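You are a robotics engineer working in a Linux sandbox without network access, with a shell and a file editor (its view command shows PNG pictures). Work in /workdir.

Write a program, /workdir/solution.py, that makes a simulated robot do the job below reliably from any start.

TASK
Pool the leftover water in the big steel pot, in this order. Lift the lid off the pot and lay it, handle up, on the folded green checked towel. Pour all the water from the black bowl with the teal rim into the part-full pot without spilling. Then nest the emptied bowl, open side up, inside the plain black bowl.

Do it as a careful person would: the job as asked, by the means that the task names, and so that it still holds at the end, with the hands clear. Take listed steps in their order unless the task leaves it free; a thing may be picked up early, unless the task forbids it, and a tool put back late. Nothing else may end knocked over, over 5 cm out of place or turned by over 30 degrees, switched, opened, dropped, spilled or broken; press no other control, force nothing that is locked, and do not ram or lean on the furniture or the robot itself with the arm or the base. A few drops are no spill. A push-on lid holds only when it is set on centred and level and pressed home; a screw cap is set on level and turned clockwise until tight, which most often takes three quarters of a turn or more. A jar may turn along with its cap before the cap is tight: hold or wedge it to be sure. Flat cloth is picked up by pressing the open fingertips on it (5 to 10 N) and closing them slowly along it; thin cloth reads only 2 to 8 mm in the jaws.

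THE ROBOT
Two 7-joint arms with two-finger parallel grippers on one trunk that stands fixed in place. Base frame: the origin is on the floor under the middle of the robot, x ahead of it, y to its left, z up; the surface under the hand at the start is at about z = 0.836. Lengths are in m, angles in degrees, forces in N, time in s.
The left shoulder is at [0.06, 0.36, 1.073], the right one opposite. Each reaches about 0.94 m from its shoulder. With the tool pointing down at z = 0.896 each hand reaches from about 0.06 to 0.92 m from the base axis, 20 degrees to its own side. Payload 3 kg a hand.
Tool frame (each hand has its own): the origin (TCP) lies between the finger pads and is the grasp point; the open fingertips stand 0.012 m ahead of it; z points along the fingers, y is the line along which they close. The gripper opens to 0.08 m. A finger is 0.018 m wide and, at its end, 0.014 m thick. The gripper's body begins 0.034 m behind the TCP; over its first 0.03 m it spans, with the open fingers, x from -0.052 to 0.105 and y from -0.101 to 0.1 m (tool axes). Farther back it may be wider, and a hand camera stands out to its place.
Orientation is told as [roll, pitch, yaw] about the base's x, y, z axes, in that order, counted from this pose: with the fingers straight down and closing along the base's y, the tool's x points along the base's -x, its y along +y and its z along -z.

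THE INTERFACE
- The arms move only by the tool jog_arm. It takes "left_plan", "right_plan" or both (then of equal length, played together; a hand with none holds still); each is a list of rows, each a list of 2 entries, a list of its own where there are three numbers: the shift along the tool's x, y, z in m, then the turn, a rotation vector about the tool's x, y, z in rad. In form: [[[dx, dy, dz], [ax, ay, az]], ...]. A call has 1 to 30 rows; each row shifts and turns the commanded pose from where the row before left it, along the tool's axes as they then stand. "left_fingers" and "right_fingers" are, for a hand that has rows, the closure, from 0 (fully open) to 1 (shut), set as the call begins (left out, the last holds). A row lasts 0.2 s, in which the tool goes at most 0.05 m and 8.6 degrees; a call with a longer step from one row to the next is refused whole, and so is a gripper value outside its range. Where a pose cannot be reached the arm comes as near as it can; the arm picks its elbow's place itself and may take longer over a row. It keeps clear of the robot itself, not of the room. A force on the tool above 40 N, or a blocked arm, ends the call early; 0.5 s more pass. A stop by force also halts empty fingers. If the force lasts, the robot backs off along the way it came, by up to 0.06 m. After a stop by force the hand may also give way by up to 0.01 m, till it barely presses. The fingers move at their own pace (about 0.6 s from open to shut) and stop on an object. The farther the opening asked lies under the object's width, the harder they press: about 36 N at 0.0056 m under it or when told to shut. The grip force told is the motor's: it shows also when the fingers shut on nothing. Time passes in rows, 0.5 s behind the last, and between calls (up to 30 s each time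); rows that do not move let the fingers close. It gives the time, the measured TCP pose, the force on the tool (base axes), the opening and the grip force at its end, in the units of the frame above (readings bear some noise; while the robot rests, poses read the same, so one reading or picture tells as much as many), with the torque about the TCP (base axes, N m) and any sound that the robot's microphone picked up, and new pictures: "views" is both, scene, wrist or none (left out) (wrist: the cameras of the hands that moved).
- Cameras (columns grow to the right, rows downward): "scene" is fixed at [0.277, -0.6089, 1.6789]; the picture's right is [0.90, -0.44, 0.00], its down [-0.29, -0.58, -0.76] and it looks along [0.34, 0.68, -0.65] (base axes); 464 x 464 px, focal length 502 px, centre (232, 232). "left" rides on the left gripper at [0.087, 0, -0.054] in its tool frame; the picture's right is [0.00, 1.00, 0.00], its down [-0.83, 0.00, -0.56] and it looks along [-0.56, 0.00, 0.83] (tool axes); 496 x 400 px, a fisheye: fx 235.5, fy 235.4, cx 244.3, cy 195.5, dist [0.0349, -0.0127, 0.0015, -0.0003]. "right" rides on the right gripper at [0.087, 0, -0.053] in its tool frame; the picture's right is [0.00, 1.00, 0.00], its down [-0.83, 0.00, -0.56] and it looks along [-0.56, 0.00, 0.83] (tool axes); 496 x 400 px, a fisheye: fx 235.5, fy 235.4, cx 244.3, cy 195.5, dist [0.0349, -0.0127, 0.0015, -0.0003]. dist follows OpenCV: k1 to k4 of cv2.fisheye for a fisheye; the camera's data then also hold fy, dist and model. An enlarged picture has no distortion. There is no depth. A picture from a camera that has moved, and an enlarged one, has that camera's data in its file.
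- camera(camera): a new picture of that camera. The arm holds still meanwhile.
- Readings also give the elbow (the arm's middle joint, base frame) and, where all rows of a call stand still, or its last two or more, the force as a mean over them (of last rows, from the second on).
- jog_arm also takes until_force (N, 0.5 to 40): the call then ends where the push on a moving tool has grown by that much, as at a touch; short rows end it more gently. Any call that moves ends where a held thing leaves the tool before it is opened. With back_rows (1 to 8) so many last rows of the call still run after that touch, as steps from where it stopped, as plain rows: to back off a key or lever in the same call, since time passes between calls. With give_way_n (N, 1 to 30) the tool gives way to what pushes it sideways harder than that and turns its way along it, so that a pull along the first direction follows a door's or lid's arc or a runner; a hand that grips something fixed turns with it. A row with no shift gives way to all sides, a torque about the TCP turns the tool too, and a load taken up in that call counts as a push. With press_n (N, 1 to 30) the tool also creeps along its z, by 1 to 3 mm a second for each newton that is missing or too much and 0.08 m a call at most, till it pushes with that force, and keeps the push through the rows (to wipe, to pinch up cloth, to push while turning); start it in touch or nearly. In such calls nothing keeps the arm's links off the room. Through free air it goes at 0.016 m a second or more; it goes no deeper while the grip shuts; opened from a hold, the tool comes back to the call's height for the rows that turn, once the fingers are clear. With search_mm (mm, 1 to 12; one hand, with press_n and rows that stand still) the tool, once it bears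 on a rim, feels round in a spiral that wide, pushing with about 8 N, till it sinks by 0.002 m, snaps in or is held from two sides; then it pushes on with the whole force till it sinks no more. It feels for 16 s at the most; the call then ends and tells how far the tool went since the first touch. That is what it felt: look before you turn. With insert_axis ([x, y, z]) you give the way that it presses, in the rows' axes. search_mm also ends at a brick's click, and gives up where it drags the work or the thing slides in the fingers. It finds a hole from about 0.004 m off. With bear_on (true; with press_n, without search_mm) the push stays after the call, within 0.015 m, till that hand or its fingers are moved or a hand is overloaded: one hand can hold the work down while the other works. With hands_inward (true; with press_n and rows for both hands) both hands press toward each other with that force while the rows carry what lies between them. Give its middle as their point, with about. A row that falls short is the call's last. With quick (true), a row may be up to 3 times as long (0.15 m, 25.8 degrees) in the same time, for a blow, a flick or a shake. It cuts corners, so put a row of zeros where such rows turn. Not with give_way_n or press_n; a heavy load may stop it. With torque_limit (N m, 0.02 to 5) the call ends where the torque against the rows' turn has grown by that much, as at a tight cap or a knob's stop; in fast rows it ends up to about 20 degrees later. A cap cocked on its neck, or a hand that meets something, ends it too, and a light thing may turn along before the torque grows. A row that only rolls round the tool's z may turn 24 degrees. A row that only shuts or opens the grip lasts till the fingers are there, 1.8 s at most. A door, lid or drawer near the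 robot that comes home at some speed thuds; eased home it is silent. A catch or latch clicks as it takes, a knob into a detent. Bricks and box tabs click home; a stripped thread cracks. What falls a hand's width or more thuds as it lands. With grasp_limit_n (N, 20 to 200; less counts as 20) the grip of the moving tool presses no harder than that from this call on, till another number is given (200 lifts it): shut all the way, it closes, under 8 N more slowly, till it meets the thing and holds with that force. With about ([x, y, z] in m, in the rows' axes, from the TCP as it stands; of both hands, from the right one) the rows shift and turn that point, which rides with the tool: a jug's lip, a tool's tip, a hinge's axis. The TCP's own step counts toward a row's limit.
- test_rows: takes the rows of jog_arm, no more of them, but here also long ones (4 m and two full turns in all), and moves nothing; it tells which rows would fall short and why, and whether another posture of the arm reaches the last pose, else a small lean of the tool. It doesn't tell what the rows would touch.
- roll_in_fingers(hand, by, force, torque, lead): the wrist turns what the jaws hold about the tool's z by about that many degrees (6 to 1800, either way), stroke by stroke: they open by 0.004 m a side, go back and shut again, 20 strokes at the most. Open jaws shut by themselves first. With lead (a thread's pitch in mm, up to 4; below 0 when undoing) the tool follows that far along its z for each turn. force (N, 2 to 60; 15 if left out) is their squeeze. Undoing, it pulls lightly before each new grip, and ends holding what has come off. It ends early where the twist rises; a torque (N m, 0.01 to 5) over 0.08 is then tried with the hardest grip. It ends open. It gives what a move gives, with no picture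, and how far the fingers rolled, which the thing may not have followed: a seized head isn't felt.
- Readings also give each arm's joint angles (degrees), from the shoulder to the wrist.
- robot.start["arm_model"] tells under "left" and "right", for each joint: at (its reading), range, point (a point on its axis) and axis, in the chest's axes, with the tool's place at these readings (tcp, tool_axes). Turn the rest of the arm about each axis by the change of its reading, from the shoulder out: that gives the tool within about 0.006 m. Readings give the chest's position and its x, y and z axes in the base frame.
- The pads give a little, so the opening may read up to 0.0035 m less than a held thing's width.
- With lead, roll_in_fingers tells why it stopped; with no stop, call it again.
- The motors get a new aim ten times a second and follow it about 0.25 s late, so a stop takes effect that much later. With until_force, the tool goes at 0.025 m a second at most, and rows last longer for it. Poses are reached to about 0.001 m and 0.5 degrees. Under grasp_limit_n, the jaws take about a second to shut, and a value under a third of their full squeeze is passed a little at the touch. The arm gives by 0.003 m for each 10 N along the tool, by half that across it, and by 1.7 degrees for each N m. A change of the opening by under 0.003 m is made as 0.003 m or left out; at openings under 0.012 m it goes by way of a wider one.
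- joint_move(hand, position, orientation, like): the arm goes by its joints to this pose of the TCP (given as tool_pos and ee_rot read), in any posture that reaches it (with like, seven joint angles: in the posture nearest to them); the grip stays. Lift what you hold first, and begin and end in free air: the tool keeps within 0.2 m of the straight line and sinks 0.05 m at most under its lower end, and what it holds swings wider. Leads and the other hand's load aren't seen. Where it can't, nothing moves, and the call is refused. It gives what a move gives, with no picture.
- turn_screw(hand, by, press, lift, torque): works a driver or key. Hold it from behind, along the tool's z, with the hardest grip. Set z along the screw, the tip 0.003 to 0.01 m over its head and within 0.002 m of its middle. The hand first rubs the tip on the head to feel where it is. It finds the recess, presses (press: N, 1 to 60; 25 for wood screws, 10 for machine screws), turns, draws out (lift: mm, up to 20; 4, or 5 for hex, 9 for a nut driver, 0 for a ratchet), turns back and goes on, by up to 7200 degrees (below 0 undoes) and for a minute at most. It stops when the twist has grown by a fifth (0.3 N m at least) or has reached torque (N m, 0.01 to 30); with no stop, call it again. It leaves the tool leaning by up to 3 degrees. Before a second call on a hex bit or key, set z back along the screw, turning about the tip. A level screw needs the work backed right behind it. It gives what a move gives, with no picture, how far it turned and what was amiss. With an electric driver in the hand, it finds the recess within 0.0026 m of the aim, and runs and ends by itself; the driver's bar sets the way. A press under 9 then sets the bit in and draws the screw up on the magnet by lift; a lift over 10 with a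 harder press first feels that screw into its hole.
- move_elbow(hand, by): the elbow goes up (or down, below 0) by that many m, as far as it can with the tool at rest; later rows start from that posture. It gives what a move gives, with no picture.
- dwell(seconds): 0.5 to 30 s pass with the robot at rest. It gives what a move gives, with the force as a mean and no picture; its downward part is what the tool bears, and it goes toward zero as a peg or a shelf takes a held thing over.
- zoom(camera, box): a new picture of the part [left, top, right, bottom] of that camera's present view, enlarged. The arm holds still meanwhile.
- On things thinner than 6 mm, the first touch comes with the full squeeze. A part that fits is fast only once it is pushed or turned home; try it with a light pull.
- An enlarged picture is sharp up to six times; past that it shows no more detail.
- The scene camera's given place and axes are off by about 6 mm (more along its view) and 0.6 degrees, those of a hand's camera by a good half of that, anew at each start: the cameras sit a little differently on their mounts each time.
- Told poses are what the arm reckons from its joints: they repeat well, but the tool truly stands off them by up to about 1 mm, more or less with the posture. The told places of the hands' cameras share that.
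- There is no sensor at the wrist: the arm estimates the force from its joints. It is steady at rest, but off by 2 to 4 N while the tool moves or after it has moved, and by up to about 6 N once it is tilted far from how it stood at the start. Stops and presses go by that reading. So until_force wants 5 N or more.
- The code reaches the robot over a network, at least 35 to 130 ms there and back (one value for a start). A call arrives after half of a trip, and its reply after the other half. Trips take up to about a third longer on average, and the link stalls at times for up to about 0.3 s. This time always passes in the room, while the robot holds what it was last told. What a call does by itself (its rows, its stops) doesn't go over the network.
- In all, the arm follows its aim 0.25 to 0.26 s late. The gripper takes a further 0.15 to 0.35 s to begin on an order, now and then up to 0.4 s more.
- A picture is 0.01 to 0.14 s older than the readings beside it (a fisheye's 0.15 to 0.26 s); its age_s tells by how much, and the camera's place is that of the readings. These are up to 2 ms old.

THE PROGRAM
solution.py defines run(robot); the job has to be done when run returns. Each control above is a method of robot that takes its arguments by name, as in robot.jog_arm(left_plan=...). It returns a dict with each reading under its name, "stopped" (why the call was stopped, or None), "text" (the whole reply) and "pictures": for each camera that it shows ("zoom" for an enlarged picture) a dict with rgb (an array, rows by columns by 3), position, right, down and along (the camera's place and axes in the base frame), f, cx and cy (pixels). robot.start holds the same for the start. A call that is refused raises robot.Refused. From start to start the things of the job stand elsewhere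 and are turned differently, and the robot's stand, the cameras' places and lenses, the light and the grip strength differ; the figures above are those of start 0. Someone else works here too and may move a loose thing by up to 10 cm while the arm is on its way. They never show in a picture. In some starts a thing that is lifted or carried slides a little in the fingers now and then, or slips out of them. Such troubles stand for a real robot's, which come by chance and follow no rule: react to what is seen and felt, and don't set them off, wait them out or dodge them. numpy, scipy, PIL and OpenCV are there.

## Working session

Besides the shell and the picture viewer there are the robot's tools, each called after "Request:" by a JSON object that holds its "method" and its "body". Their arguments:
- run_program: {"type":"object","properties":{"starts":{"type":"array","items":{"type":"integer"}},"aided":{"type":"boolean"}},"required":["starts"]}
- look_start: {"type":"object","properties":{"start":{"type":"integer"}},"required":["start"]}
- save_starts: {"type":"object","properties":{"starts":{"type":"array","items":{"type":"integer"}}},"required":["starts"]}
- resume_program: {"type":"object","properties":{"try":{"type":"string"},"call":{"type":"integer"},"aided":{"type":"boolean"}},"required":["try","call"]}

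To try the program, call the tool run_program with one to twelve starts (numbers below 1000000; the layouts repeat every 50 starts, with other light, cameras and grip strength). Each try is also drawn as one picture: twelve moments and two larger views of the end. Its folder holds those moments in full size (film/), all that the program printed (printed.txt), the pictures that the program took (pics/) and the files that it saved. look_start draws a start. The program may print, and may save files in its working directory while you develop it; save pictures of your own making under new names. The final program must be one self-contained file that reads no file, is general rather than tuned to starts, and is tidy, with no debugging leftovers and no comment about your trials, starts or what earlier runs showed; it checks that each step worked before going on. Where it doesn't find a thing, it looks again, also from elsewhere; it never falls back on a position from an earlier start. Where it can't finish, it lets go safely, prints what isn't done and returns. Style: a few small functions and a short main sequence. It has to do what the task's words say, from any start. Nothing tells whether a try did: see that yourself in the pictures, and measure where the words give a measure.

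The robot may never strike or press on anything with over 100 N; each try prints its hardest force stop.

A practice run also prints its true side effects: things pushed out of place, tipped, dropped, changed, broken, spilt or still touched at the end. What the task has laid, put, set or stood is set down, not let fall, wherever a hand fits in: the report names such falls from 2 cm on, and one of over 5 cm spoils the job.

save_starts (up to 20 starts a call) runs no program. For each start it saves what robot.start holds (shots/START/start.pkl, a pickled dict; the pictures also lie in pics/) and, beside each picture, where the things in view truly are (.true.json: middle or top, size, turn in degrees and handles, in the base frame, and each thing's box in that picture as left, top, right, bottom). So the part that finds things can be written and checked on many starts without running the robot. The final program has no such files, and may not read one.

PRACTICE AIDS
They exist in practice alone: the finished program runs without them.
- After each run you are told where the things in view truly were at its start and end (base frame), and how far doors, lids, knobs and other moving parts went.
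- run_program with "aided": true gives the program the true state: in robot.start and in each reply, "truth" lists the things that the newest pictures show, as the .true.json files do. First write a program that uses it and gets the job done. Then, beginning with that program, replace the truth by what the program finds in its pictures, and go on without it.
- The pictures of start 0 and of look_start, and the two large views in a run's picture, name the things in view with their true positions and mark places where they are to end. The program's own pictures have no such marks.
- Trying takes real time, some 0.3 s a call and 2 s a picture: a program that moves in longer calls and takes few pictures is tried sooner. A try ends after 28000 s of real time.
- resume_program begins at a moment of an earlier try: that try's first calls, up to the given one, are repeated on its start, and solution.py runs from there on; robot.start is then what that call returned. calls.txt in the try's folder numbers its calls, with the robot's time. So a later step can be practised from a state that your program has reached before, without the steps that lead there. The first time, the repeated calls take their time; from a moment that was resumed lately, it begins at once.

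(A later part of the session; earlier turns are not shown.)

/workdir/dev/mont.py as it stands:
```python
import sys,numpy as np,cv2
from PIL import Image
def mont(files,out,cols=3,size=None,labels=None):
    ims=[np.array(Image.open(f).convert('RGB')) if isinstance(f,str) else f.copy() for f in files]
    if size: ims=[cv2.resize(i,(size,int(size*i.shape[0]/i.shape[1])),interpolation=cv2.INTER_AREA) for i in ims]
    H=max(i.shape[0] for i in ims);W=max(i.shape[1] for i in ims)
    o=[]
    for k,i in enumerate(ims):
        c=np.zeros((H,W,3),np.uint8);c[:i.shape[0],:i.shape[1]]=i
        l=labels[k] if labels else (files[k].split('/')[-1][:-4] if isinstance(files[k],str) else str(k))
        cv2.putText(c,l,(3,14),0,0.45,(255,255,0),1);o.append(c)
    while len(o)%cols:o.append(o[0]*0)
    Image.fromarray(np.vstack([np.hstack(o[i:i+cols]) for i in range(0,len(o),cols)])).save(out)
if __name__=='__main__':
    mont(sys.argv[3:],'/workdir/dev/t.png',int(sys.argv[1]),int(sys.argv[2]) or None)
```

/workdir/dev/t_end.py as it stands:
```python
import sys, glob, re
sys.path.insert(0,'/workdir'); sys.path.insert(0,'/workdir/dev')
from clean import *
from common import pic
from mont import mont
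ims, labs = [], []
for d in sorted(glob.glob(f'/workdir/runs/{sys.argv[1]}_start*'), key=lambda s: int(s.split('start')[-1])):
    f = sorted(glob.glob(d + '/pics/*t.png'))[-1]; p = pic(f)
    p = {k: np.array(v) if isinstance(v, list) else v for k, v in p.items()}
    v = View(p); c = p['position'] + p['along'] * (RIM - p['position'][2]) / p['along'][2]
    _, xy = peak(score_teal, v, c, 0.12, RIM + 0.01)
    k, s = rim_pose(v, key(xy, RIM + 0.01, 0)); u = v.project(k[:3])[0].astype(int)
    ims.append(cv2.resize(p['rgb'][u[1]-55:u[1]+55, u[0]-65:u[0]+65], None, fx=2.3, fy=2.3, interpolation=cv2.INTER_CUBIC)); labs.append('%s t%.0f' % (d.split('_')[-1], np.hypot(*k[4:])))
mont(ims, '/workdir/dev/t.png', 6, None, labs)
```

Request:
{"method": "run_program", "body": {"starts": [274,275,276,277,278,279,280,281,282,283,284,285]}}

```text
start 274: the program ran to its end; ended at 217 s after 82 calls; force stops 0; side effects: none; picture: runs/069_start274/film.png
truly, at the start (base frame, m): pot lid middle [0.562, -0.168, 1.026], turned -130.0 degrees; folded tea towel middle [0.658, 0.234, 0.844], turned -1.0 degrees; plastic bowl middle [0.31, -0.102, 0.869], turned 89.0 degrees; stock pot middle [0.562, -0.168, 0.942], turned -82.0 degrees; black bowl top [0.291, 0.24, 0.84], turned -149.0 degrees
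truly, at the end (base frame, m): pot lid middle [0.663, 0.239, 0.87], turned 15.0 degrees; plastic bowl middle [0.291, 0.24, 0.881], turned 19.0 degrees; stock pot middle [0.562, -0.168, 0.942], turned -82.0 degrees; black bowl top [0.29, 0.241, 0.84], turned -150.0 degrees

start 275: the program ran to its end; ended at 209 s after 80 calls; force stops 0; side effects: none; picture: runs/069_start275/film.png
truly, at the start (base frame, m): pot lid middle [0.562, -0.318, 1.026], turned -130.0 degrees; folded tea towel middle [0.699, 0.171, 0.844], turned -79.0 degrees; plastic bowl middle [0.32, -0.12, 0.869], turned -90.0 degrees; stock pot middle [0.562, -0.318, 0.942], turned -82.0 degrees; black bowl top [0.293, 0.154, 0.84], turned 7.0 degrees
truly, at the end (base frame, m): pot lid middle [0.669, 0.166, 0.87], turned -135.0 degrees; plastic bowl middle [0.301, 0.155, 0.882], turned 20.0 degrees; stock pot middle [0.562, -0.318, 0.942], turned -82.0 degrees; black bowl top [0.3, 0.158, 0.84], turned 5.0 degrees; rag bag middle [0.62, 0.62, 0.962], turned -70.0 degrees; black tub middle [0.62, 0.62, 0.915], turned -90.0 degrees

start 276: the program ran to its end; ended at 196 s after 79 calls; force stops 0; side effects: none; picture: runs/069_start276/film.png
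truly, at the start (base frame, m): pot lid middle [0.562, -0.118, 1.026], turned -130.0 degrees; folded tea towel middle [0.461, 0.315, 0.844], turned 123.0 degrees; plastic bowl middle [0.32, 0.08, 0.869], turned -90.0 degrees; stock pot middle [0.562, -0.118, 0.942], turned -82.0 degrees; black bowl top [0.321, 0.531, 0.84], turned 175.0 degrees
truly, at the end (base frame, m): pot lid middle [0.454, 0.306, 0.87], turned -15.0 degrees; plastic bowl middle [0.319, 0.53, 0.882], turned -45.0 degrees; stock pot middle [0.562, -0.118, 0.942], turned -82.0 degrees; black bowl top [0.319, 0.527, 0.84], turned 174.0 degrees; plastic bowl middle [0.319, 0.527, 0.869], turned 174.0 degrees

start 277: the program ran to its end; ended at 203 s after 79 calls; force stops 0; side effects: none; picture: runs/069_start277/film.png
truly, at the start (base frame, m): pot lid middle [0.612, -0.068, 1.026], turned -130.0 degrees; folded tea towel middle [0.727, 0.306, 0.844], turned -52.0 degrees; plastic bowl middle [0.418, 0.272, 0.869], turned -111.0 degrees; stock pot middle [0.612, -0.068, 0.942], turned -82.0 degrees; black bowl top [0.518, 0.567, 0.84], turned 115.0 degrees; plastic bowl middle [0.518, 0.567, 0.869], turned 115.0 degrees
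truly, at the end (base frame, m): pot lid middle [0.713, 0.305, 0.87], turned -15.0 degrees; plastic bowl middle [0.518, 0.564, 0.879], turned -91.0 degrees; stock pot middle [0.612, -0.068, 0.942], turned -82.0 degrees; black bowl top [0.518, 0.564, 0.84], turned 108.0 degrees; plastic bowl middle [0.518, 0.564, 0.869], turned 108.0 degrees

start 278: the program ran to its end; ended at 215 s after 81 calls; force stops 0; side effects: none; picture: runs/069_start278/film.png
truly, at the start (base frame, m): pot lid middle [0.612, -0.118, 1.026], turned -130.0 degrees; folded tea towel middle [0.72, 0.289, 0.844], turned -9.0 degrees; plastic bowl middle [0.332, 0.016, 0.869], turned -86.0 degrees; stock pot middle [0.612, -0.118, 0.942], turned -82.0 degrees; black bowl top [0.486, 0.373, 0.84], turned 131.0 degrees
truly, at the end (base frame, m): pot lid middle [0.708, 0.285, 0.87], turned 15.0 degrees; plastic bowl middle [0.484, 0.37, 0.882], turned -36.0 degrees; stock pot middle [0.612, -0.118, 0.942], turned -82.0 degrees; black bowl top [0.484, 0.368, 0.84], turned 130.0 degrees; plastic bowl middle [0.484, 0.368, 0.869], turned 130.0 degrees

start 279: the program ran to its end; ended at 202 s after 80 calls; force stops 0; side effects: none; picture: runs/069_start279/film.png
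truly, at the start (base frame, m): pot lid middle [0.562, -0.068, 1.026], turned -130.0 degrees; folded tea towel middle [0.559, 0.313, 0.844], turned -180.0 degrees; plastic bowl middle [0.285, 0.056, 0.869], turned -11.0 degrees; stock pot middle [0.562, -0.068, 0.942], turned -82.0 degrees; black bowl top [0.322, 0.594, 0.84], turned 131.0 degrees
truly, at the end (base frame, m): pot lid middle [0.556, 0.308, 0.87], turned -15.0 degrees; plastic bowl middle [0.323, 0.596, 0.882], turned 70.0 degrees; stock pot middle [0.562, -0.068, 0.942], turned -82.0 degrees; black bowl top [0.324, 0.593, 0.84], turned 131.0 degrees; plastic bowl middle [0.324, 0.593, 0.869], turned 131.0 degrees

start 280: the program ran to its end; ended at 207 s after 80 calls; force stops 0; side effects: none; picture: runs/069_start280/film.png
truly, at the start (base frame, m): pot lid middle [0.612, -0.118, 1.026], turned -130.0 degrees; folded tea towel middle [0.67, 0.209, 0.844], turned 59.0 degrees; plastic bowl middle [0.38, 0.188, 0.869], turned -170.0 degrees; stock pot middle [0.612, -0.118, 0.942], turned -82.0 degrees; black bowl top [0.543, 0.448, 0.84], turned 109.0 degrees
truly, at the end (base frame, m): pot lid middle [0.662, 0.205, 0.87], turned -15.0 degrees; plastic bowl middle [0.538, 0.461, 0.884], turned -110.0 degrees; stock pot middle [0.612, -0.118, 0.942], turned -82.0 degrees; black bowl top [0.54, 0.456, 0.84], turned 106.0 degrees; plastic bowl middle [0.54, 0.456, 0.869], turned 106.0 degrees

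start 281: the program ran to its end; ended at 204 s after 81 calls; force stops 0; side effects: none; picture: runs/069_start281/film.png
truly, at the start (base frame, m): pot lid middle [0.562, -0.118, 1.026], turned -130.0 degrees; folded tea towel middle [0.59, 0.19, 0.844], turned 91.0 degrees; plastic bowl middle [0.289, 0.102, 0.869], turned -23.0 degrees; stock pot middle [0.562, -0.118, 0.942], turned -82.0 degrees; black bowl top [0.424, 0.471, 0.84], turned -36.0 degrees; plastic bowl middle [0.424, 0.471, 0.869], turned -36.0 degrees
truly, at the end (base frame, m): pot lid middle [0.587, 0.191, 0.87], turned -15.0 degrees; plastic bowl middle [0.426, 0.468, 0.881], turned 19.0 degrees; stock pot middle [0.562, -0.118, 0.942], turned -82.0 degrees; black bowl top [0.426, 0.468, 0.84], turned -37.0 degrees; plastic bowl middle [0.426, 0.468, 0.869], turned -37.0 degrees

start 282: the program ran to its end; ended at 209 s after 81 calls; force stops 0; side effects: none; picture: runs/069_start282/film.png
truly, at the start (base frame, m): pot lid middle [0.562, -0.118, 1.026], turned -130.0 degrees; folded tea towel middle [0.682, 0.438, 0.844], turned -94.0 degrees; plastic bowl middle [0.439, 0.282, 0.869], turned 119.0 degrees; stock pot middle [0.562, -0.118, 0.942], turned -82.0 degrees; black bowl top [0.427, 0.492, 0.84], turned -90.0 degrees
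truly, at the end (base frame, m): pot lid middle [0.667, 0.434, 0.87], turned 0.0 degrees; plastic bowl middle [0.427, 0.492, 0.883], turned -125.0 degrees; stock pot middle [0.562, -0.118, 0.942], turned -82.0 degrees; black bowl top [0.429, 0.489, 0.84], turned -92.0 degrees; plastic bowl middle [0.429, 0.489, 0.869], turned -92.0 degrees

start 283: the program ran to its end; ended at 209 s after 81 calls; force stops 0; side effects: none; picture: runs/069_start283/film.png
truly, at the start (base frame, m): pot lid middle [0.612, -0.168, 1.026], turned -130.0 degrees; folded tea towel middle [0.642, 0.419, 0.844], turned -111.0 degrees; plastic bowl middle [0.337, -0.16, 0.869], turned 163.0 degrees; stock pot middle [0.612, -0.168, 0.942], turned -82.0 degrees; black bowl top [0.401, 0.32, 0.84], turned -112.0 degrees; plastic bowl middle [0.401, 0.32, 0.869], turned -112.0 degrees
truly, at the end (base frame, m): pot lid middle [0.645, 0.421, 0.87], turned 30.0 degrees; plastic bowl middle [0.4, 0.321, 0.879], turned 132.0 degrees; stock pot middle [0.612, -0.168, 0.942], turned -82.0 degrees; black bowl top [0.4, 0.321, 0.84], turned -112.0 degrees; plastic bowl middle [0.4, 0.321, 0.869], turned -112.0 degrees

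start 284: the program ran to its end; ended at 202 s after 79 calls; force stops 0; side effects: none; picture: runs/069_start284/film.png
truly, at the start (base frame, m): pot lid middle [0.562, -0.068, 1.026], turned -130.0 degrees; folded tea towel middle [0.632, 0.238, 0.844], turned -128.0 degrees; plastic bowl middle [0.307, 0.16, 0.869], turned -85.0 degrees; stock pot middle [0.562, -0.068, 0.942], turned -82.0 degrees; black bowl top [0.399, 0.536, 0.84], turned -139.0 degrees
truly, at the end (base frame, m): pot lid middle [0.64, 0.237, 0.87], turned -15.0 degrees; plastic bowl middle [0.4, 0.538, 0.881], turned 4.0 degrees; stock pot middle [0.562, -0.068, 0.942], turned -82.0 degrees; black bowl top [0.401, 0.538, 0.84], turned -140.0 degrees; plastic bowl middle [0.401, 0.538, 0.869], turned -140.0 degrees

start 285: the program ran to its end; ended at 210 s after 81 calls; force stops 0; side effects: none; picture: runs/069_start285/film.png
truly, at the start (base frame, m): pot lid middle [0.612, -0.118, 1.026], turned -130.0 degrees; folded tea towel middle [0.726, 0.438, 0.844], turned 115.0 degrees; plastic bowl middle [0.355, -0.037, 0.869], turned 93.0 degrees; stock pot middle [0.612, -0.118, 0.942], turned -82.0 degrees; black bowl top [0.352, 0.529, 0.84], turned 104.0 degrees
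truly, at the end (base frame, m): pot lid middle [0.722, 0.44, 0.87], turned 0.0 degrees; plastic bowl middle [0.357, 0.524, 0.878], turned 113.0 degrees; stock pot middle [0.612, -0.118, 0.942], turned -82.0 degrees; black bowl top [0.358, 0.523, 0.84], turned 113.0 degrees; plastic bowl middle [0.358, 0.523, 0.869], turned 113.0 degrees
```

```bash
cd /workdir && cmp solution.py dev/final_069.py && echo same && python3 dev/t_end.py 069; ls runs | tail -15
```

```text
same
068_start246
068_start255
068_start269
069_start274
069_start275
069_start276
069_start277
069_start278
069_start279
069_start280
069_start281
069_start282
069_start283
069_start284
069_start285
```

View /workdir/dev/t.png

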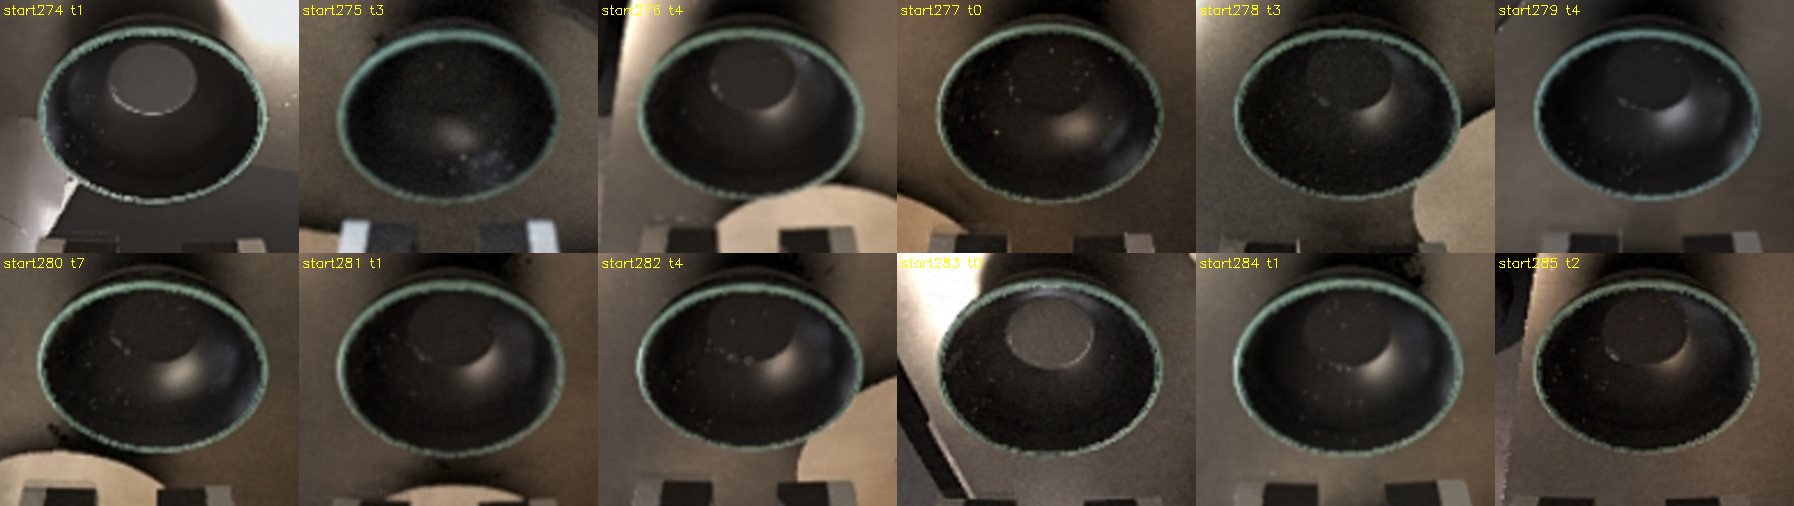

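Request:
{"method": "run_program", "body": {"starts": [286,287,288,289,290,291,292,293,294,295,296,297]}}

```text
start 286: the program ran to its end; ended at 210 s after 80 calls; force stops 0; side effects: none; picture: runs/070_start286/film.png
truly, at the start (base frame, m): pot lid middle [0.562, -0.068, 1.026], turned -130.0 degrees; folded tea towel middle [0.687, 0.406, 0.844], turned -29.0 degrees; plastic bowl middle [0.306, -0.033, 0.869], turned 87.0 degrees; stock pot middle [0.562, -0.068, 0.942], turned -82.0 degrees; black bowl top [0.358, 0.384, 0.84], turned -75.0 degrees; plastic bowl middle [0.358, 0.384, 0.869], turned -75.0 degrees
truly, at the end (base frame, m): pot lid middle [0.658, 0.405, 0.87], turned 0.0 degrees; plastic bowl middle [0.357, 0.384, 0.881], turned 11.0 degrees; stock pot middle [0.562, -0.068, 0.942], turned -82.0 degrees; black bowl top [0.354, 0.385, 0.84], turned -77.0 degrees; plastic bowl middle [0.354, 0.385, 0.869], turned -77.0 degrees

start 287: the program ran to its end; ended at 207 s after 79 calls; force stops 0; side effects: none; picture: runs/070_start287/film.png
truly, at the start (base frame, m): pot lid middle [0.562, -0.118, 1.026], turned -130.0 degrees; folded tea towel middle [0.64, 0.288, 0.844], turned 93.0 degrees; plastic bowl middle [0.295, 0.134, 0.869], turned -167.0 degrees; stock pot middle [0.562, -0.118, 0.942], turned -82.0 degrees; black bowl top [0.417, 0.46, 0.84], turned 163.0 degrees
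truly, at the end (base frame, m): pot lid middle [0.636, 0.288, 0.87], turned -15.0 degrees; plastic bowl middle [0.418, 0.454, 0.877], turned -81.0 degrees; stock pot middle [0.562, -0.118, 0.942], turned -82.0 degrees; black bowl top [0.418, 0.454, 0.84], turned 167.0 degrees; plastic bowl middle [0.418, 0.454, 0.869], turned 167.0 degrees

start 288: the program ran to its end; ended at 215 s after 81 calls; force stops 0; side effects: none; picture: runs/070_start288/film.png
truly, at the start (base frame, m): pot lid middle [0.562, -0.168, 1.026], turned -130.0 degrees; folded tea towel middle [0.682, 0.225, 0.844], turned -11.0 degrees; plastic bowl middle [0.284, 0.012, 0.869], turned -12.0 degrees; stock pot middle [0.562, -0.168, 0.942], turned -82.0 degrees; black bowl top [0.313, 0.413, 0.84], turned 136.0 degrees
truly, at the end (base frame, m): pot lid middle [0.66, 0.226, 0.87], turned 15.0 degrees; plastic bowl middle [0.313, 0.414, 0.877], turned -22.0 degrees; stock pot middle [0.562, -0.168, 0.942], turned -82.0 degrees; black bowl top [0.313, 0.414, 0.84], turned 136.0 degrees; plastic bowl middle [0.313, 0.414, 0.869], turned 136.0 degrees

start 289: the program ran to its end; ended at 209 s after 80 calls; force stops 0; side effects: none; picture: runs/070_start289/film.png
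truly, at the start (base frame, m): pot lid middle [0.562, -0.068, 1.026], turned -130.0 degrees; folded tea towel middle [0.607, 0.348, 0.844], turned -139.0 degrees; plastic bowl middle [0.361, 0.238, 0.869], turned -22.0 degrees; stock pot middle [0.562, -0.068, 0.942], turned -82.0 degrees; black bowl top [0.314, 0.599, 0.84], turned 171.0 degrees
truly, at the end (base frame, m): pot lid middle [0.606, 0.34, 0.87], turned -15.0 degrees; plastic bowl middle [0.31, 0.594, 0.882], turned 90.0 degrees; stock pot middle [0.562, -0.068, 0.942], turned -82.0 degrees; black bowl top [0.312, 0.592, 0.84], turned 170.0 degrees; plastic bowl middle [0.312, 0.592, 0.869], turned 170.0 degrees

start 290: the program ran to its end; ended at 209 s after 81 calls; force stops 0; side effects: none; picture: runs/070_start290/film.png
truly, at the start (base frame, m): pot lid middle [0.562, -0.118, 1.026], turned -130.0 degrees; folded tea towel middle [0.632, 0.224, 0.844], turned -174.0 degrees; plastic bowl middle [0.345, 0.2, 0.869], turned -174.0 degrees; stock pot middle [0.562, -0.118, 0.942], turned -82.0 degrees; black bowl top [0.414, 0.483, 0.84], turned -99.0 degrees; plastic bowl middle [0.414, 0.483, 0.869], turned -99.0 degrees
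truly, at the end (base frame, m): pot lid middle [0.626, 0.212, 0.87], turned -15.0 degrees; plastic bowl middle [0.414, 0.479, 0.878], turned -122.0 degrees; stock pot middle [0.561, -0.117, 0.942], turned -82.0 degrees; black bowl top [0.414, 0.479, 0.84], turned -98.0 degrees; plastic bowl middle [0.414, 0.479, 0.869], turned -98.0 degrees

start 291: the program ran to its end; ended at 210 s after 81 calls; force stops 0; side effects: none; picture: runs/070_start291/film.png
truly, at the start (base frame, m): pot lid middle [0.562, -0.168, 1.026], turned -130.0 degrees; folded tea towel middle [0.625, 0.336, 0.844], turned 13.0 degrees; plastic bowl middle [0.297, -0.095, 0.869], turned -170.0 degrees; stock pot middle [0.562, -0.168, 0.942], turned -82.0 degrees; black bowl top [0.358, 0.28, 0.84], turned 100.0 degrees
truly, at the end (base frame, m): pot lid middle [0.629, 0.33, 0.87], turned 15.0 degrees; plastic bowl middle [0.362, 0.283, 0.881], turned 130.0 degrees; stock pot middle [0.562, -0.168, 0.942], turned -82.0 degrees; black bowl top [0.362, 0.283, 0.84], turned 100.0 degrees

start 292: the program ran to its end; ended at 212 s after 83 calls; force stops 0; side effects: none; picture: runs/070_start292/film.png
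truly, at the start (base frame, m): pot lid middle [0.562, -0.118, 1.026], turned -130.0 degrees; folded tea towel middle [0.571, 0.219, 0.844], turned 158.0 degrees; plastic bowl middle [0.32, 0.08, 0.869], turned -90.0 degrees; stock pot middle [0.562, -0.118, 0.942], turned -82.0 degrees; black bowl top [0.333, 0.3, 0.84], turned -137.0 degrees
truly, at the end (base frame, m): pot lid middle [0.571, 0.216, 0.87], turned 0.0 degrees; plastic bowl middle [0.338, 0.299, 0.883], turned -101.0 degrees; stock pot middle [0.562, -0.118, 0.942], turned -82.0 degrees; black bowl top [0.334, 0.3, 0.84], turned -141.0 degrees

start 293: the program ran to its end; ended at 230 s after 89 calls; force stops 0; side effects: none; picture: runs/070_start293/film.png
truly, at the start (base frame, m): pot lid middle [0.612, -0.168, 1.026], turned -130.0 degrees; folded tea towel middle [0.611, 0.413, 0.844], turned -112.0 degrees; plastic bowl middle [0.346, 0.081, 0.869], turned 87.0 degrees; stock pot middle [0.612, -0.168, 0.942], turned -82.0 degrees; black bowl top [0.355, 0.317, 0.84], turned -24.0 degrees
truly, at the end (base frame, m): pot lid middle [0.621, 0.417, 0.87], turned 45.0 degrees; folded tea towel middle [0.611, 0.413, 0.844], turned -112.0 degrees; plastic bowl middle [0.357, 0.32, 0.879], turned 90.0 degrees; stock pot middle [0.612, -0.168, 0.942], turned -82.0 degrees; black bowl top [0.357, 0.32, 0.84], turned -27.0 degrees; plastic bowl middle [0.357, 0.32, 0.869], turned -27.0 degrees

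start 294: the program ran to its end; ended at 212 s after 81 calls; force stops 0; side effects: none; picture: runs/070_start294/film.png
truly, at the start (base frame, m): pot lid middle [0.597, -0.269, 1.026], turned -175.0 degrees; folded tea towel middle [0.851, 0.019, 0.844], turned -50.0 degrees; plastic bowl middle [0.612, 0.122, 0.869], turned 59.0 degrees; stock pot middle [0.597, -0.269, 0.942], turned -127.0 degrees; black bowl top [0.839, 0.34, 0.84], turned 31.0 degrees; plastic bowl middle [0.839, 0.34, 0.869], turned 31.0 degrees
truly, at the end (base frame, m): pot lid middle [0.856, 0.023, 0.87], turned 150.0 degrees; plastic bowl middle [0.842, 0.337, 0.879], turned -178.0 degrees; stock pot middle [0.597, -0.269, 0.942], turned -127.0 degrees; black bowl top [0.842, 0.337, 0.84], turned 29.0 degrees

start 295: the program ran to its end; ended at 198 s after 79 calls; force stops 0; side effects: none; picture: runs/070_start295/film.png
truly, at the start (base frame, m): pot lid middle [0.562, -0.118, 1.026], turned -130.0 degrees; folded tea towel middle [0.536, 0.234, 0.844], turned -18.0 degrees; plastic bowl middle [0.288, -0.087, 0.869], turned -83.0 degrees; stock pot middle [0.562, -0.118, 0.942], turned -82.0 degrees; black bowl top [0.292, 0.279, 0.84], turned -149.0 degrees
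truly, at the end (base frame, m): pot lid middle [0.536, 0.232, 0.87], turned 15.0 degrees; plastic bowl middle [0.289, 0.278, 0.881], turned 156.0 degrees; stock pot middle [0.562, -0.118, 0.942], turned -82.0 degrees; black bowl top [0.289, 0.278, 0.84], turned -149.0 degrees

start 296: the program ran to its end; ended at 200 s after 79 calls; force stops 0; side effects: none; picture: runs/070_start296/film.png
truly, at the start (base frame, m): pot lid middle [0.526, -0.339, 1.026], turned -175.0 degrees; folded tea towel middle [0.829, -0.042, 0.844], turned -135.0 degrees; plastic bowl middle [0.49, 0.028, 0.869], turned 135.0 degrees; stock pot middle [0.526, -0.339, 0.942], turned -127.0 degrees; black bowl top [0.705, 0.233, 0.84], turned 37.0 degrees
truly, at the end (base frame, m): pot lid middle [0.829, -0.04, 0.87], turned 176.0 degrees; plastic bowl middle [0.703, 0.237, 0.882], turned -116.0 degrees; stock pot middle [0.526, -0.339, 0.942], turned -127.0 degrees; black bowl top [0.705, 0.235, 0.84], turned 36.0 degrees

start 297: the program ran to its end; ended at 225 s after 89 calls; force stops 0; side effects: none; picture: runs/070_start297/film.png
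truly, at the start (base frame, m): pot lid middle [0.562, -0.218, 1.026], turned -130.0 degrees; folded tea towel middle [0.531, 0.083, 0.844], turned 54.0 degrees; plastic bowl middle [0.296, -0.206, 0.869], turned 0.0 degrees; stock pot middle [0.562, -0.218, 0.942], turned -82.0 degrees; black bowl top [0.283, 0.203, 0.84], turned -78.0 degrees
truly, at the end (base frame, m): pot lid middle [0.528, 0.085, 0.87], turned 165.0 degrees; plastic bowl middle [0.285, 0.206, 0.878], turned -169.0 degrees; stock pot middle [0.562, -0.218, 0.942], turned -82.0 degrees; black bowl top [0.284, 0.207, 0.84], turned -79.0 degrees; rag bag middle [0.62, 0.72, 0.962], turned -70.0 degrees
```

```bash
cd /workdir && for d in runs/070_*; do echo "== $d"; cat $d/printed.txt; done; python3 dev/t_end.py 070
```

```text
== runs/070_start286
== runs/070_start287
== runs/070_start288
== runs/070_start289
== runs/070_start290
== runs/070_start291
== runs/070_start292
== runs/070_start293
== runs/070_start294
== runs/070_start295
== runs/070_start296
== runs/070_start297
```

View /workdir/dev/t.png

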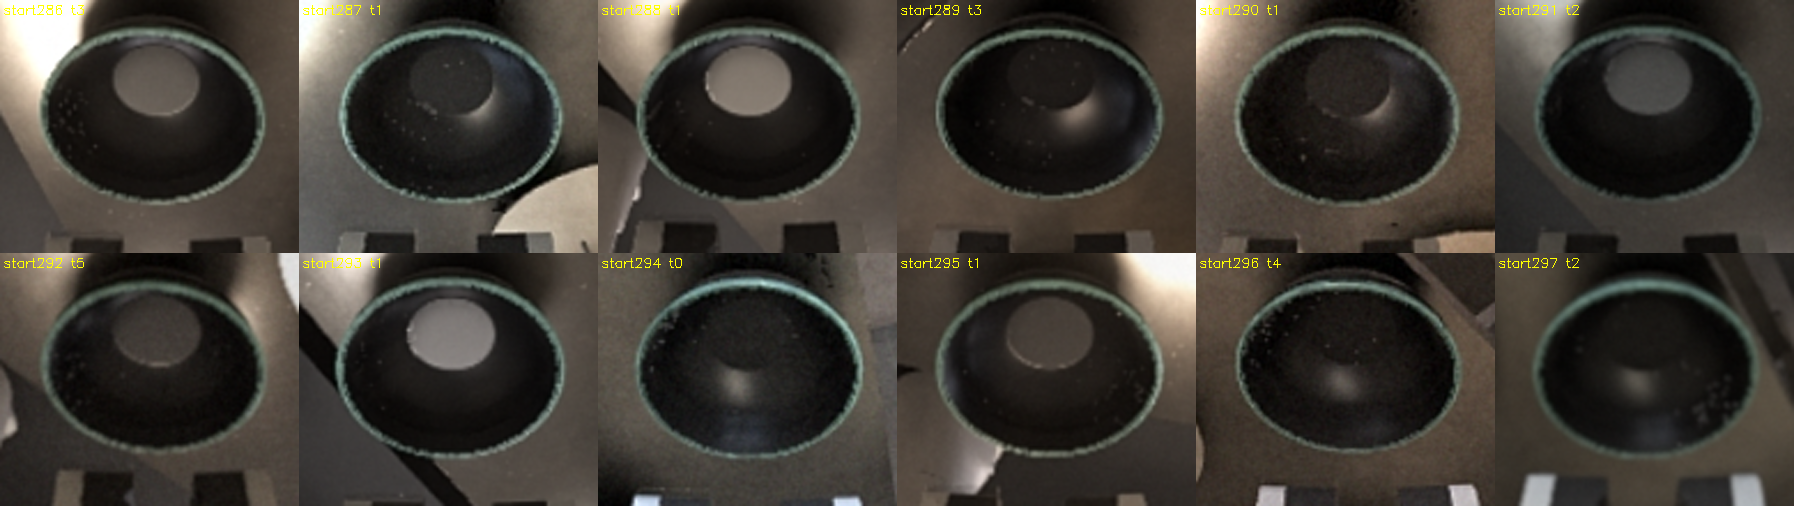

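```bash
cd /workdir && grep -n "def pour" -A62 solution.py | head -130; cat runs/070_start293/calls.txt | cut -c1-170 | sed -n 1,95p; ls runs/070_start293/pics | head -80
```

```text
722:def pour_ways(pot):
723-    """Ways that tip the bowl about its lip, which stays over the pot's middle and sinks toward it."""
724-    return np.array([[key(pot - heading(yaw + side) * BOWL_R * heading(tilt)[0],
725-                          BOWL_HIGH - 0.045 * min(tilt / 60, 1) + BOWL_R * heading(tilt)[1],
726-                          yaw, tilt * heading(side + 90)) for tilt in np.linspace(0, 90, 7)]
727-                     for yaw in YAWS for side in range(90, 271, 30)])
728-
729-
730-def rate_pours(hold, pours):
731-    """As rate, preferring to pour straight away from the hand."""
732-    return rate(hold, pours) - 0.1 * np.abs(pours[:, -1, 4]) / 90
733-
734-
735-def shortlist(merits, ways):
736-    """The indices of the eight best ways, no two of which begin at the same yaw."""
737-    order = np.argsort(-merits)
738-    return order[np.sort(np.unique(ways[order, 0, 3], return_index=True)[1])[:8]]
739-
740-
741-def plan_carry(cell, main):
742-    """The two hands' hold, and their way from the bowl's place, or a roomier one nearby, to over the pot."""
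743-    pours = pour_ways(cell.places["pot"])
744-    lifts = np.array([column(spot, RIM, BOWL_HIGH, yaw) for spot in open_spots(cell) for yaw in YAWS])
745-    shifts = apart(lifts[:, 0], cell.places["teal bowl"])
746-    plans = []
747-    for flip, other_flip in itertools.product((-90, 90), repeat=2):
748-        pouring, helping = {main: astride(POURING, flip)}, {cell.other(main): astride(HELPING, other_flip)}
749-        hold, poured = pouring | helping, rate_pours(pouring, pours)
750-        ends = np.minimum(rate(hold, pours[:, :1]), rate(backed(helping, 0.08), pours[:, :1]))
751-        ends = np.minimum(ends, poured.max()) - 0.3 * (poured < 0.5)
752-        starts = np.minimum(rate(hold, lifts, ["teal bowl"]), rate(backed(hold), lifts[:, :1], ["teal bowl"]))
753-        starts -= shifts + 0.25 * (shifts > 0)
754-        pairs = list(itertools.product(shortlist(starts, lifts), shortlist(ends, pours)))
755-        ways = [np.vstack([lifts[a], between(lifts[a, -1], pours[b, 0], 6)[1:]]) for a, b in pairs]
756-        for (a, b), way, merit in zip(pairs, ways, rate(hold, ways, ["teal bowl"])):
757-            extra = 0.15 * (starts[a] + ends[b]) - abs(way[-1, 3] - way[0, 3]) / 2000
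758-            plans.append((min(merit, starts[a], ends[b]) + extra, hold, way))
759-    return max(plans, key=lambda plan: plan[0])[1:]
760-
761-
762-def open_spots(cell):
763-    """Places within the things' span, and so on the table, to which the teal bowl can be slid straight."""
764-    teal, axes = cell.places["teal bowl"], np.array([cell.wall[0], heading(bearing(cell.wall[0]) + 90)])
765-    span = (np.array(list(cell.places.values())) - teal) @ axes.T
766-    shifts = np.array(list(itertools.product(np.arange(-2, 4), np.arange(-7, 8)))) * 0.04
767-    shifts = shifts[((shifts >= span.min(0)) & (shifts <= span.max(0))).all(1)] @ axes
768-    gaps = clearance(cell, teal + np.linspace(0, 1, 6)[:, None, None] * shifts, "teal bowl") - BOWL_R
769-    return teal + shifts[(gaps >= np.minimum(gaps[0], 0.02) - 0.005).all(0)]
770-
771-
772-def plan_astride(arm, ways, shallower=0, cost=0):
773-    """One hand's hold on the teal bowl's wall and the best of the ways for it."""
774-    holds = [backed({arm: astride(POURING, flip)}, shallower) for flip in (-90, 90)]
775-    plans = [(*best(hold, ways, ["teal bowl"], cost), hold) for hold in holds]
776-    _, way, hold = max(plans, key=lambda plan: plan[0])
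777-    return hold, way
778-
779-
780-def plan_nest(cell, hold):
781-    """The yaw at which to bring the bowl down into the black one, the hand rather on the robot's side."""
782-    (arm, _), = hold.items()
783-    black = cell.places["black bowl"]
784-    ways = [np.linspace(key(black, RIM + 0.02, yaw, NEST_TILT), key(black, BOWL_HIGH, yaw), 4) for yaw in YAWS]
--
943:def pour_water(cell):
944-    """Carries the teal bowl level in both hands to over the pot, where one hand empties it."""
945-    main = cell.arm_for(cell.places["black bowl"])
946-    helper = cell.other(main)
947-    way = take_in_both_hands(cell, main)
948-    move(cell.hold, [key(cell.rest, BOWL_HIGH, cell.rest[3])], speed=0.06)
949-    move(cell.hold, [way[-1]], speed=0.07, spin=15)
950-    release({helper: cell.hold[helper]}, 0.03, 0.08)
951-    if not notice(cell, "pot", [look(helper)]):
952-        find(cell, "pot", look_from({helper: WATCH}, cell.places["pot"], POT_RIM))
953-    park(helper)
954-    gauge(cell, look(main))
955-    pours = pour_ways(cell.places["pot"])
956-    pour = pours[np.argmax(rate_pours(cell.hold, pours) - apart(pours[:, 0], way[-1]))]
957-    travel(cell.hold, pour[0], speed=0.05, spin=15)
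958-    move(cell.hold, pour[1:], spin=24)
959-    cell.call("dwell", seconds=2)     # on its side, the flared bowl can keep no water
960-    move(cell.hold, pour[-2::-1])
961-    if np.hypot(*gauge(cell, look(main))[4:]) > 15:
962-        raise Failed("the bowl has turned in the fingers and may not be empty")
963-
964-
965-def take_emptied(cell, arm):
966-    """Takes the teal bowl up from the table in one hand."""
967-    lifts = [column(cell.places["teal bowl"], RIM, BOWL_HIGH, yaw) for yaw in YAWS]
968-    hold, lift = plan_astride(arm, lifts)
969-    take(cell, hold, "teal bowl", lift[0])
970-    move(hold, [key(cell.rest, BOWL_HIGH, cell.rest[3])], speed=0.06)
971-
972-
973-def hover_over_black(cell, arm):
974-    """Brings the held bowl to just over the black one, looking from high and from low; gives its yaw."""
975-    for _ in range(3):
976-        yaw = plan_nest(cell, cell.hold)
977-        travel(cell.hold, key(cell.places["black bowl"], BOWL_HIGH, yaw))
978-        find(cell, "black bowl", look(arm))
979-        black = cell.places["black bowl"]
980-        move(cell.hold, [key(black, BOWL_HIGH, yaw), key(black, RIM + 0.11, yaw)], speed=0.12)
981-        view = look(arm)
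982-        gauge(cell, view)
983-        view.colours[:] = view.colours.mean(-1, keepdims=True)     # so that the teal rim in front does not count
984-        if notice(cell, "black bowl", [view]) and apart(cell.places["black bowl"], black) < 0.02:
985-            break
986-    cell.places["black bowl"] = black
987-    return yaw
988-
989-
990-def set_in(cell, arm):
991-    """Rests the held bowl in the black one, on a slant that keeps the outer finger above the black rim."""
992-    yaw = hover_over_black(cell, arm)
993-    cell.rest = key(cell.places["black bowl"] + 0.003 * heading(yaw), RIM + 0.015, yaw, NEST_TILT)
994-    lower(cell.hold, cell.rest)
995-    release(cell.hold, 0.025)
996-    rise(arm)
997-
998-
999-def take_by_rim(cell, arm, askew):
1000-    """Grips the very rim of the bowl that sits at that key, about where it is highest."""
1001-    turns = np.arange(-60, 61, 20)
1002-    poses = [turned(askew, bearing(-matrix(askew)[:2, 2]) + turn) for turn in turns]
1003-    ways = [np.linspace(pose, raised(pose, 0.15), 4) for pose in poses]
1004-    hold, way = plan_astride(arm, ways, 0.021, np.abs(turns) / 100)
1005-    set_jaws(hold, 0.025)
1 0.1 s camera
2 0.2 s camera
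3 4.8 s jog_arm
4 6.9 s jog_arm
5 7.0 s camera
6 10.6 s jog_arm
7 10.7 s camera
8 37.4 s jog_arm
9 38.6 s jog_arm
10 44.5 s jog_arm
11 44.6 s camera
12 46.9 s jog_arm
13 50.4 s jog_arm
14 51.8 s jog_arm
15 54.7 s jog_arm
16 59.1 s jog_arm
17 63.6 s jog_arm
18 66.8 s jog_arm
19 69.5 s jog_arm
20 70.8 s jog_arm
21 73.4 s jog_arm
22 75.4 s jog_arm
23 75.5 s camera
24 82.5 s jog_arm
25 83.3 s jog_arm
26 87.2 s jog_arm
27 91.0 s jog_arm
28 91.1 s camera
29 94.2 s jog_arm
30 94.4 s camera
31 95.5 s jog_arm
32 99.0 s jog_arm
33 100.4 s jog_arm
34 101.6 s jog_arm
35 107.7 s jog_arm
36 109.0 s jog_arm
37 112.5 s jog_arm
38 113.9 s jog_arm
39 120.5 s jog_arm
40 126.2 s jog_arm
41 131.8 s jog_arm
42 133.2 s jog_arm
43 136.4 s jog_arm
44 136.5 s camera
45 141.7 s jog_arm
46 146.1 s jog_arm
47 146.2 s camera
48 148.2 s jog_arm
49 154.6 s jog_arm
50 157.3 s dwell
51 161.9 s jog_arm
52 162.0 s camera
53 166.7 s jog_arm
54 166.8 s camera
55 169.6 s jog_arm
56 169.7 s camera
57 172.3 s jog_arm
58 172.4 s camera
59 175.3 s jog_arm
60 175.4 s camera
61 178.2 s jog_arm
62 178.4 s camera
63 181.2 s jog_arm
64 181.3 s camera
65 183.8 s jog_arm
66 186.2 s jog_arm
67 187.2 s jog_arm
68 189.8 s jog_arm
69 191.4 s jog_arm
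70 194.2 s jog_arm
71 194.2 s camera
72 195.4 s jog_arm
73 198.2 s jog_arm
74 200.8 s jog_arm
75 200.9 s camera
76 202.1 s jog_arm
77 205.6 s jog_arm
78 206.8 s jog_arm
79 206.9 s camera
80 210.2 s jog_arm
81 212.3 s jog_arm
82 213.5 s jog_arm
83 216.1 s jog_arm
84 217.9 s jog_arm
85 220.8 s jog_arm
86 221.0 s camera
87 227.1 s jog_arm
88 228.2 s jog_arm
89 229.8 s jog_arm
000_left.json
000_left.png
000_right.json
000_right.png
000_scene.json
000_scene.png
001_left.json
001_left.png
002_right.json
002_right.png
006_left.json
006_left.png
008_left.json
008_left.png
014_left.json
014_left.png
030_left.json
030_left.png
037_left.json
037_left.png
039_left.json
039_left.png
058_right.json
058_right.png
062_left.json
062_left.png
068_left.json
068_left.png
071_left.json
071_left.png
073_left.json
073_left.png
075_left.json
075_left.png
077_left.json
077_left.png
080_left.json
080_left.png
082_left.json
082_left.png
090_left.json
090_left.png
095_left.json
095_left.png
099_left.json
099_left.png
107_left.json
107_left.png
```

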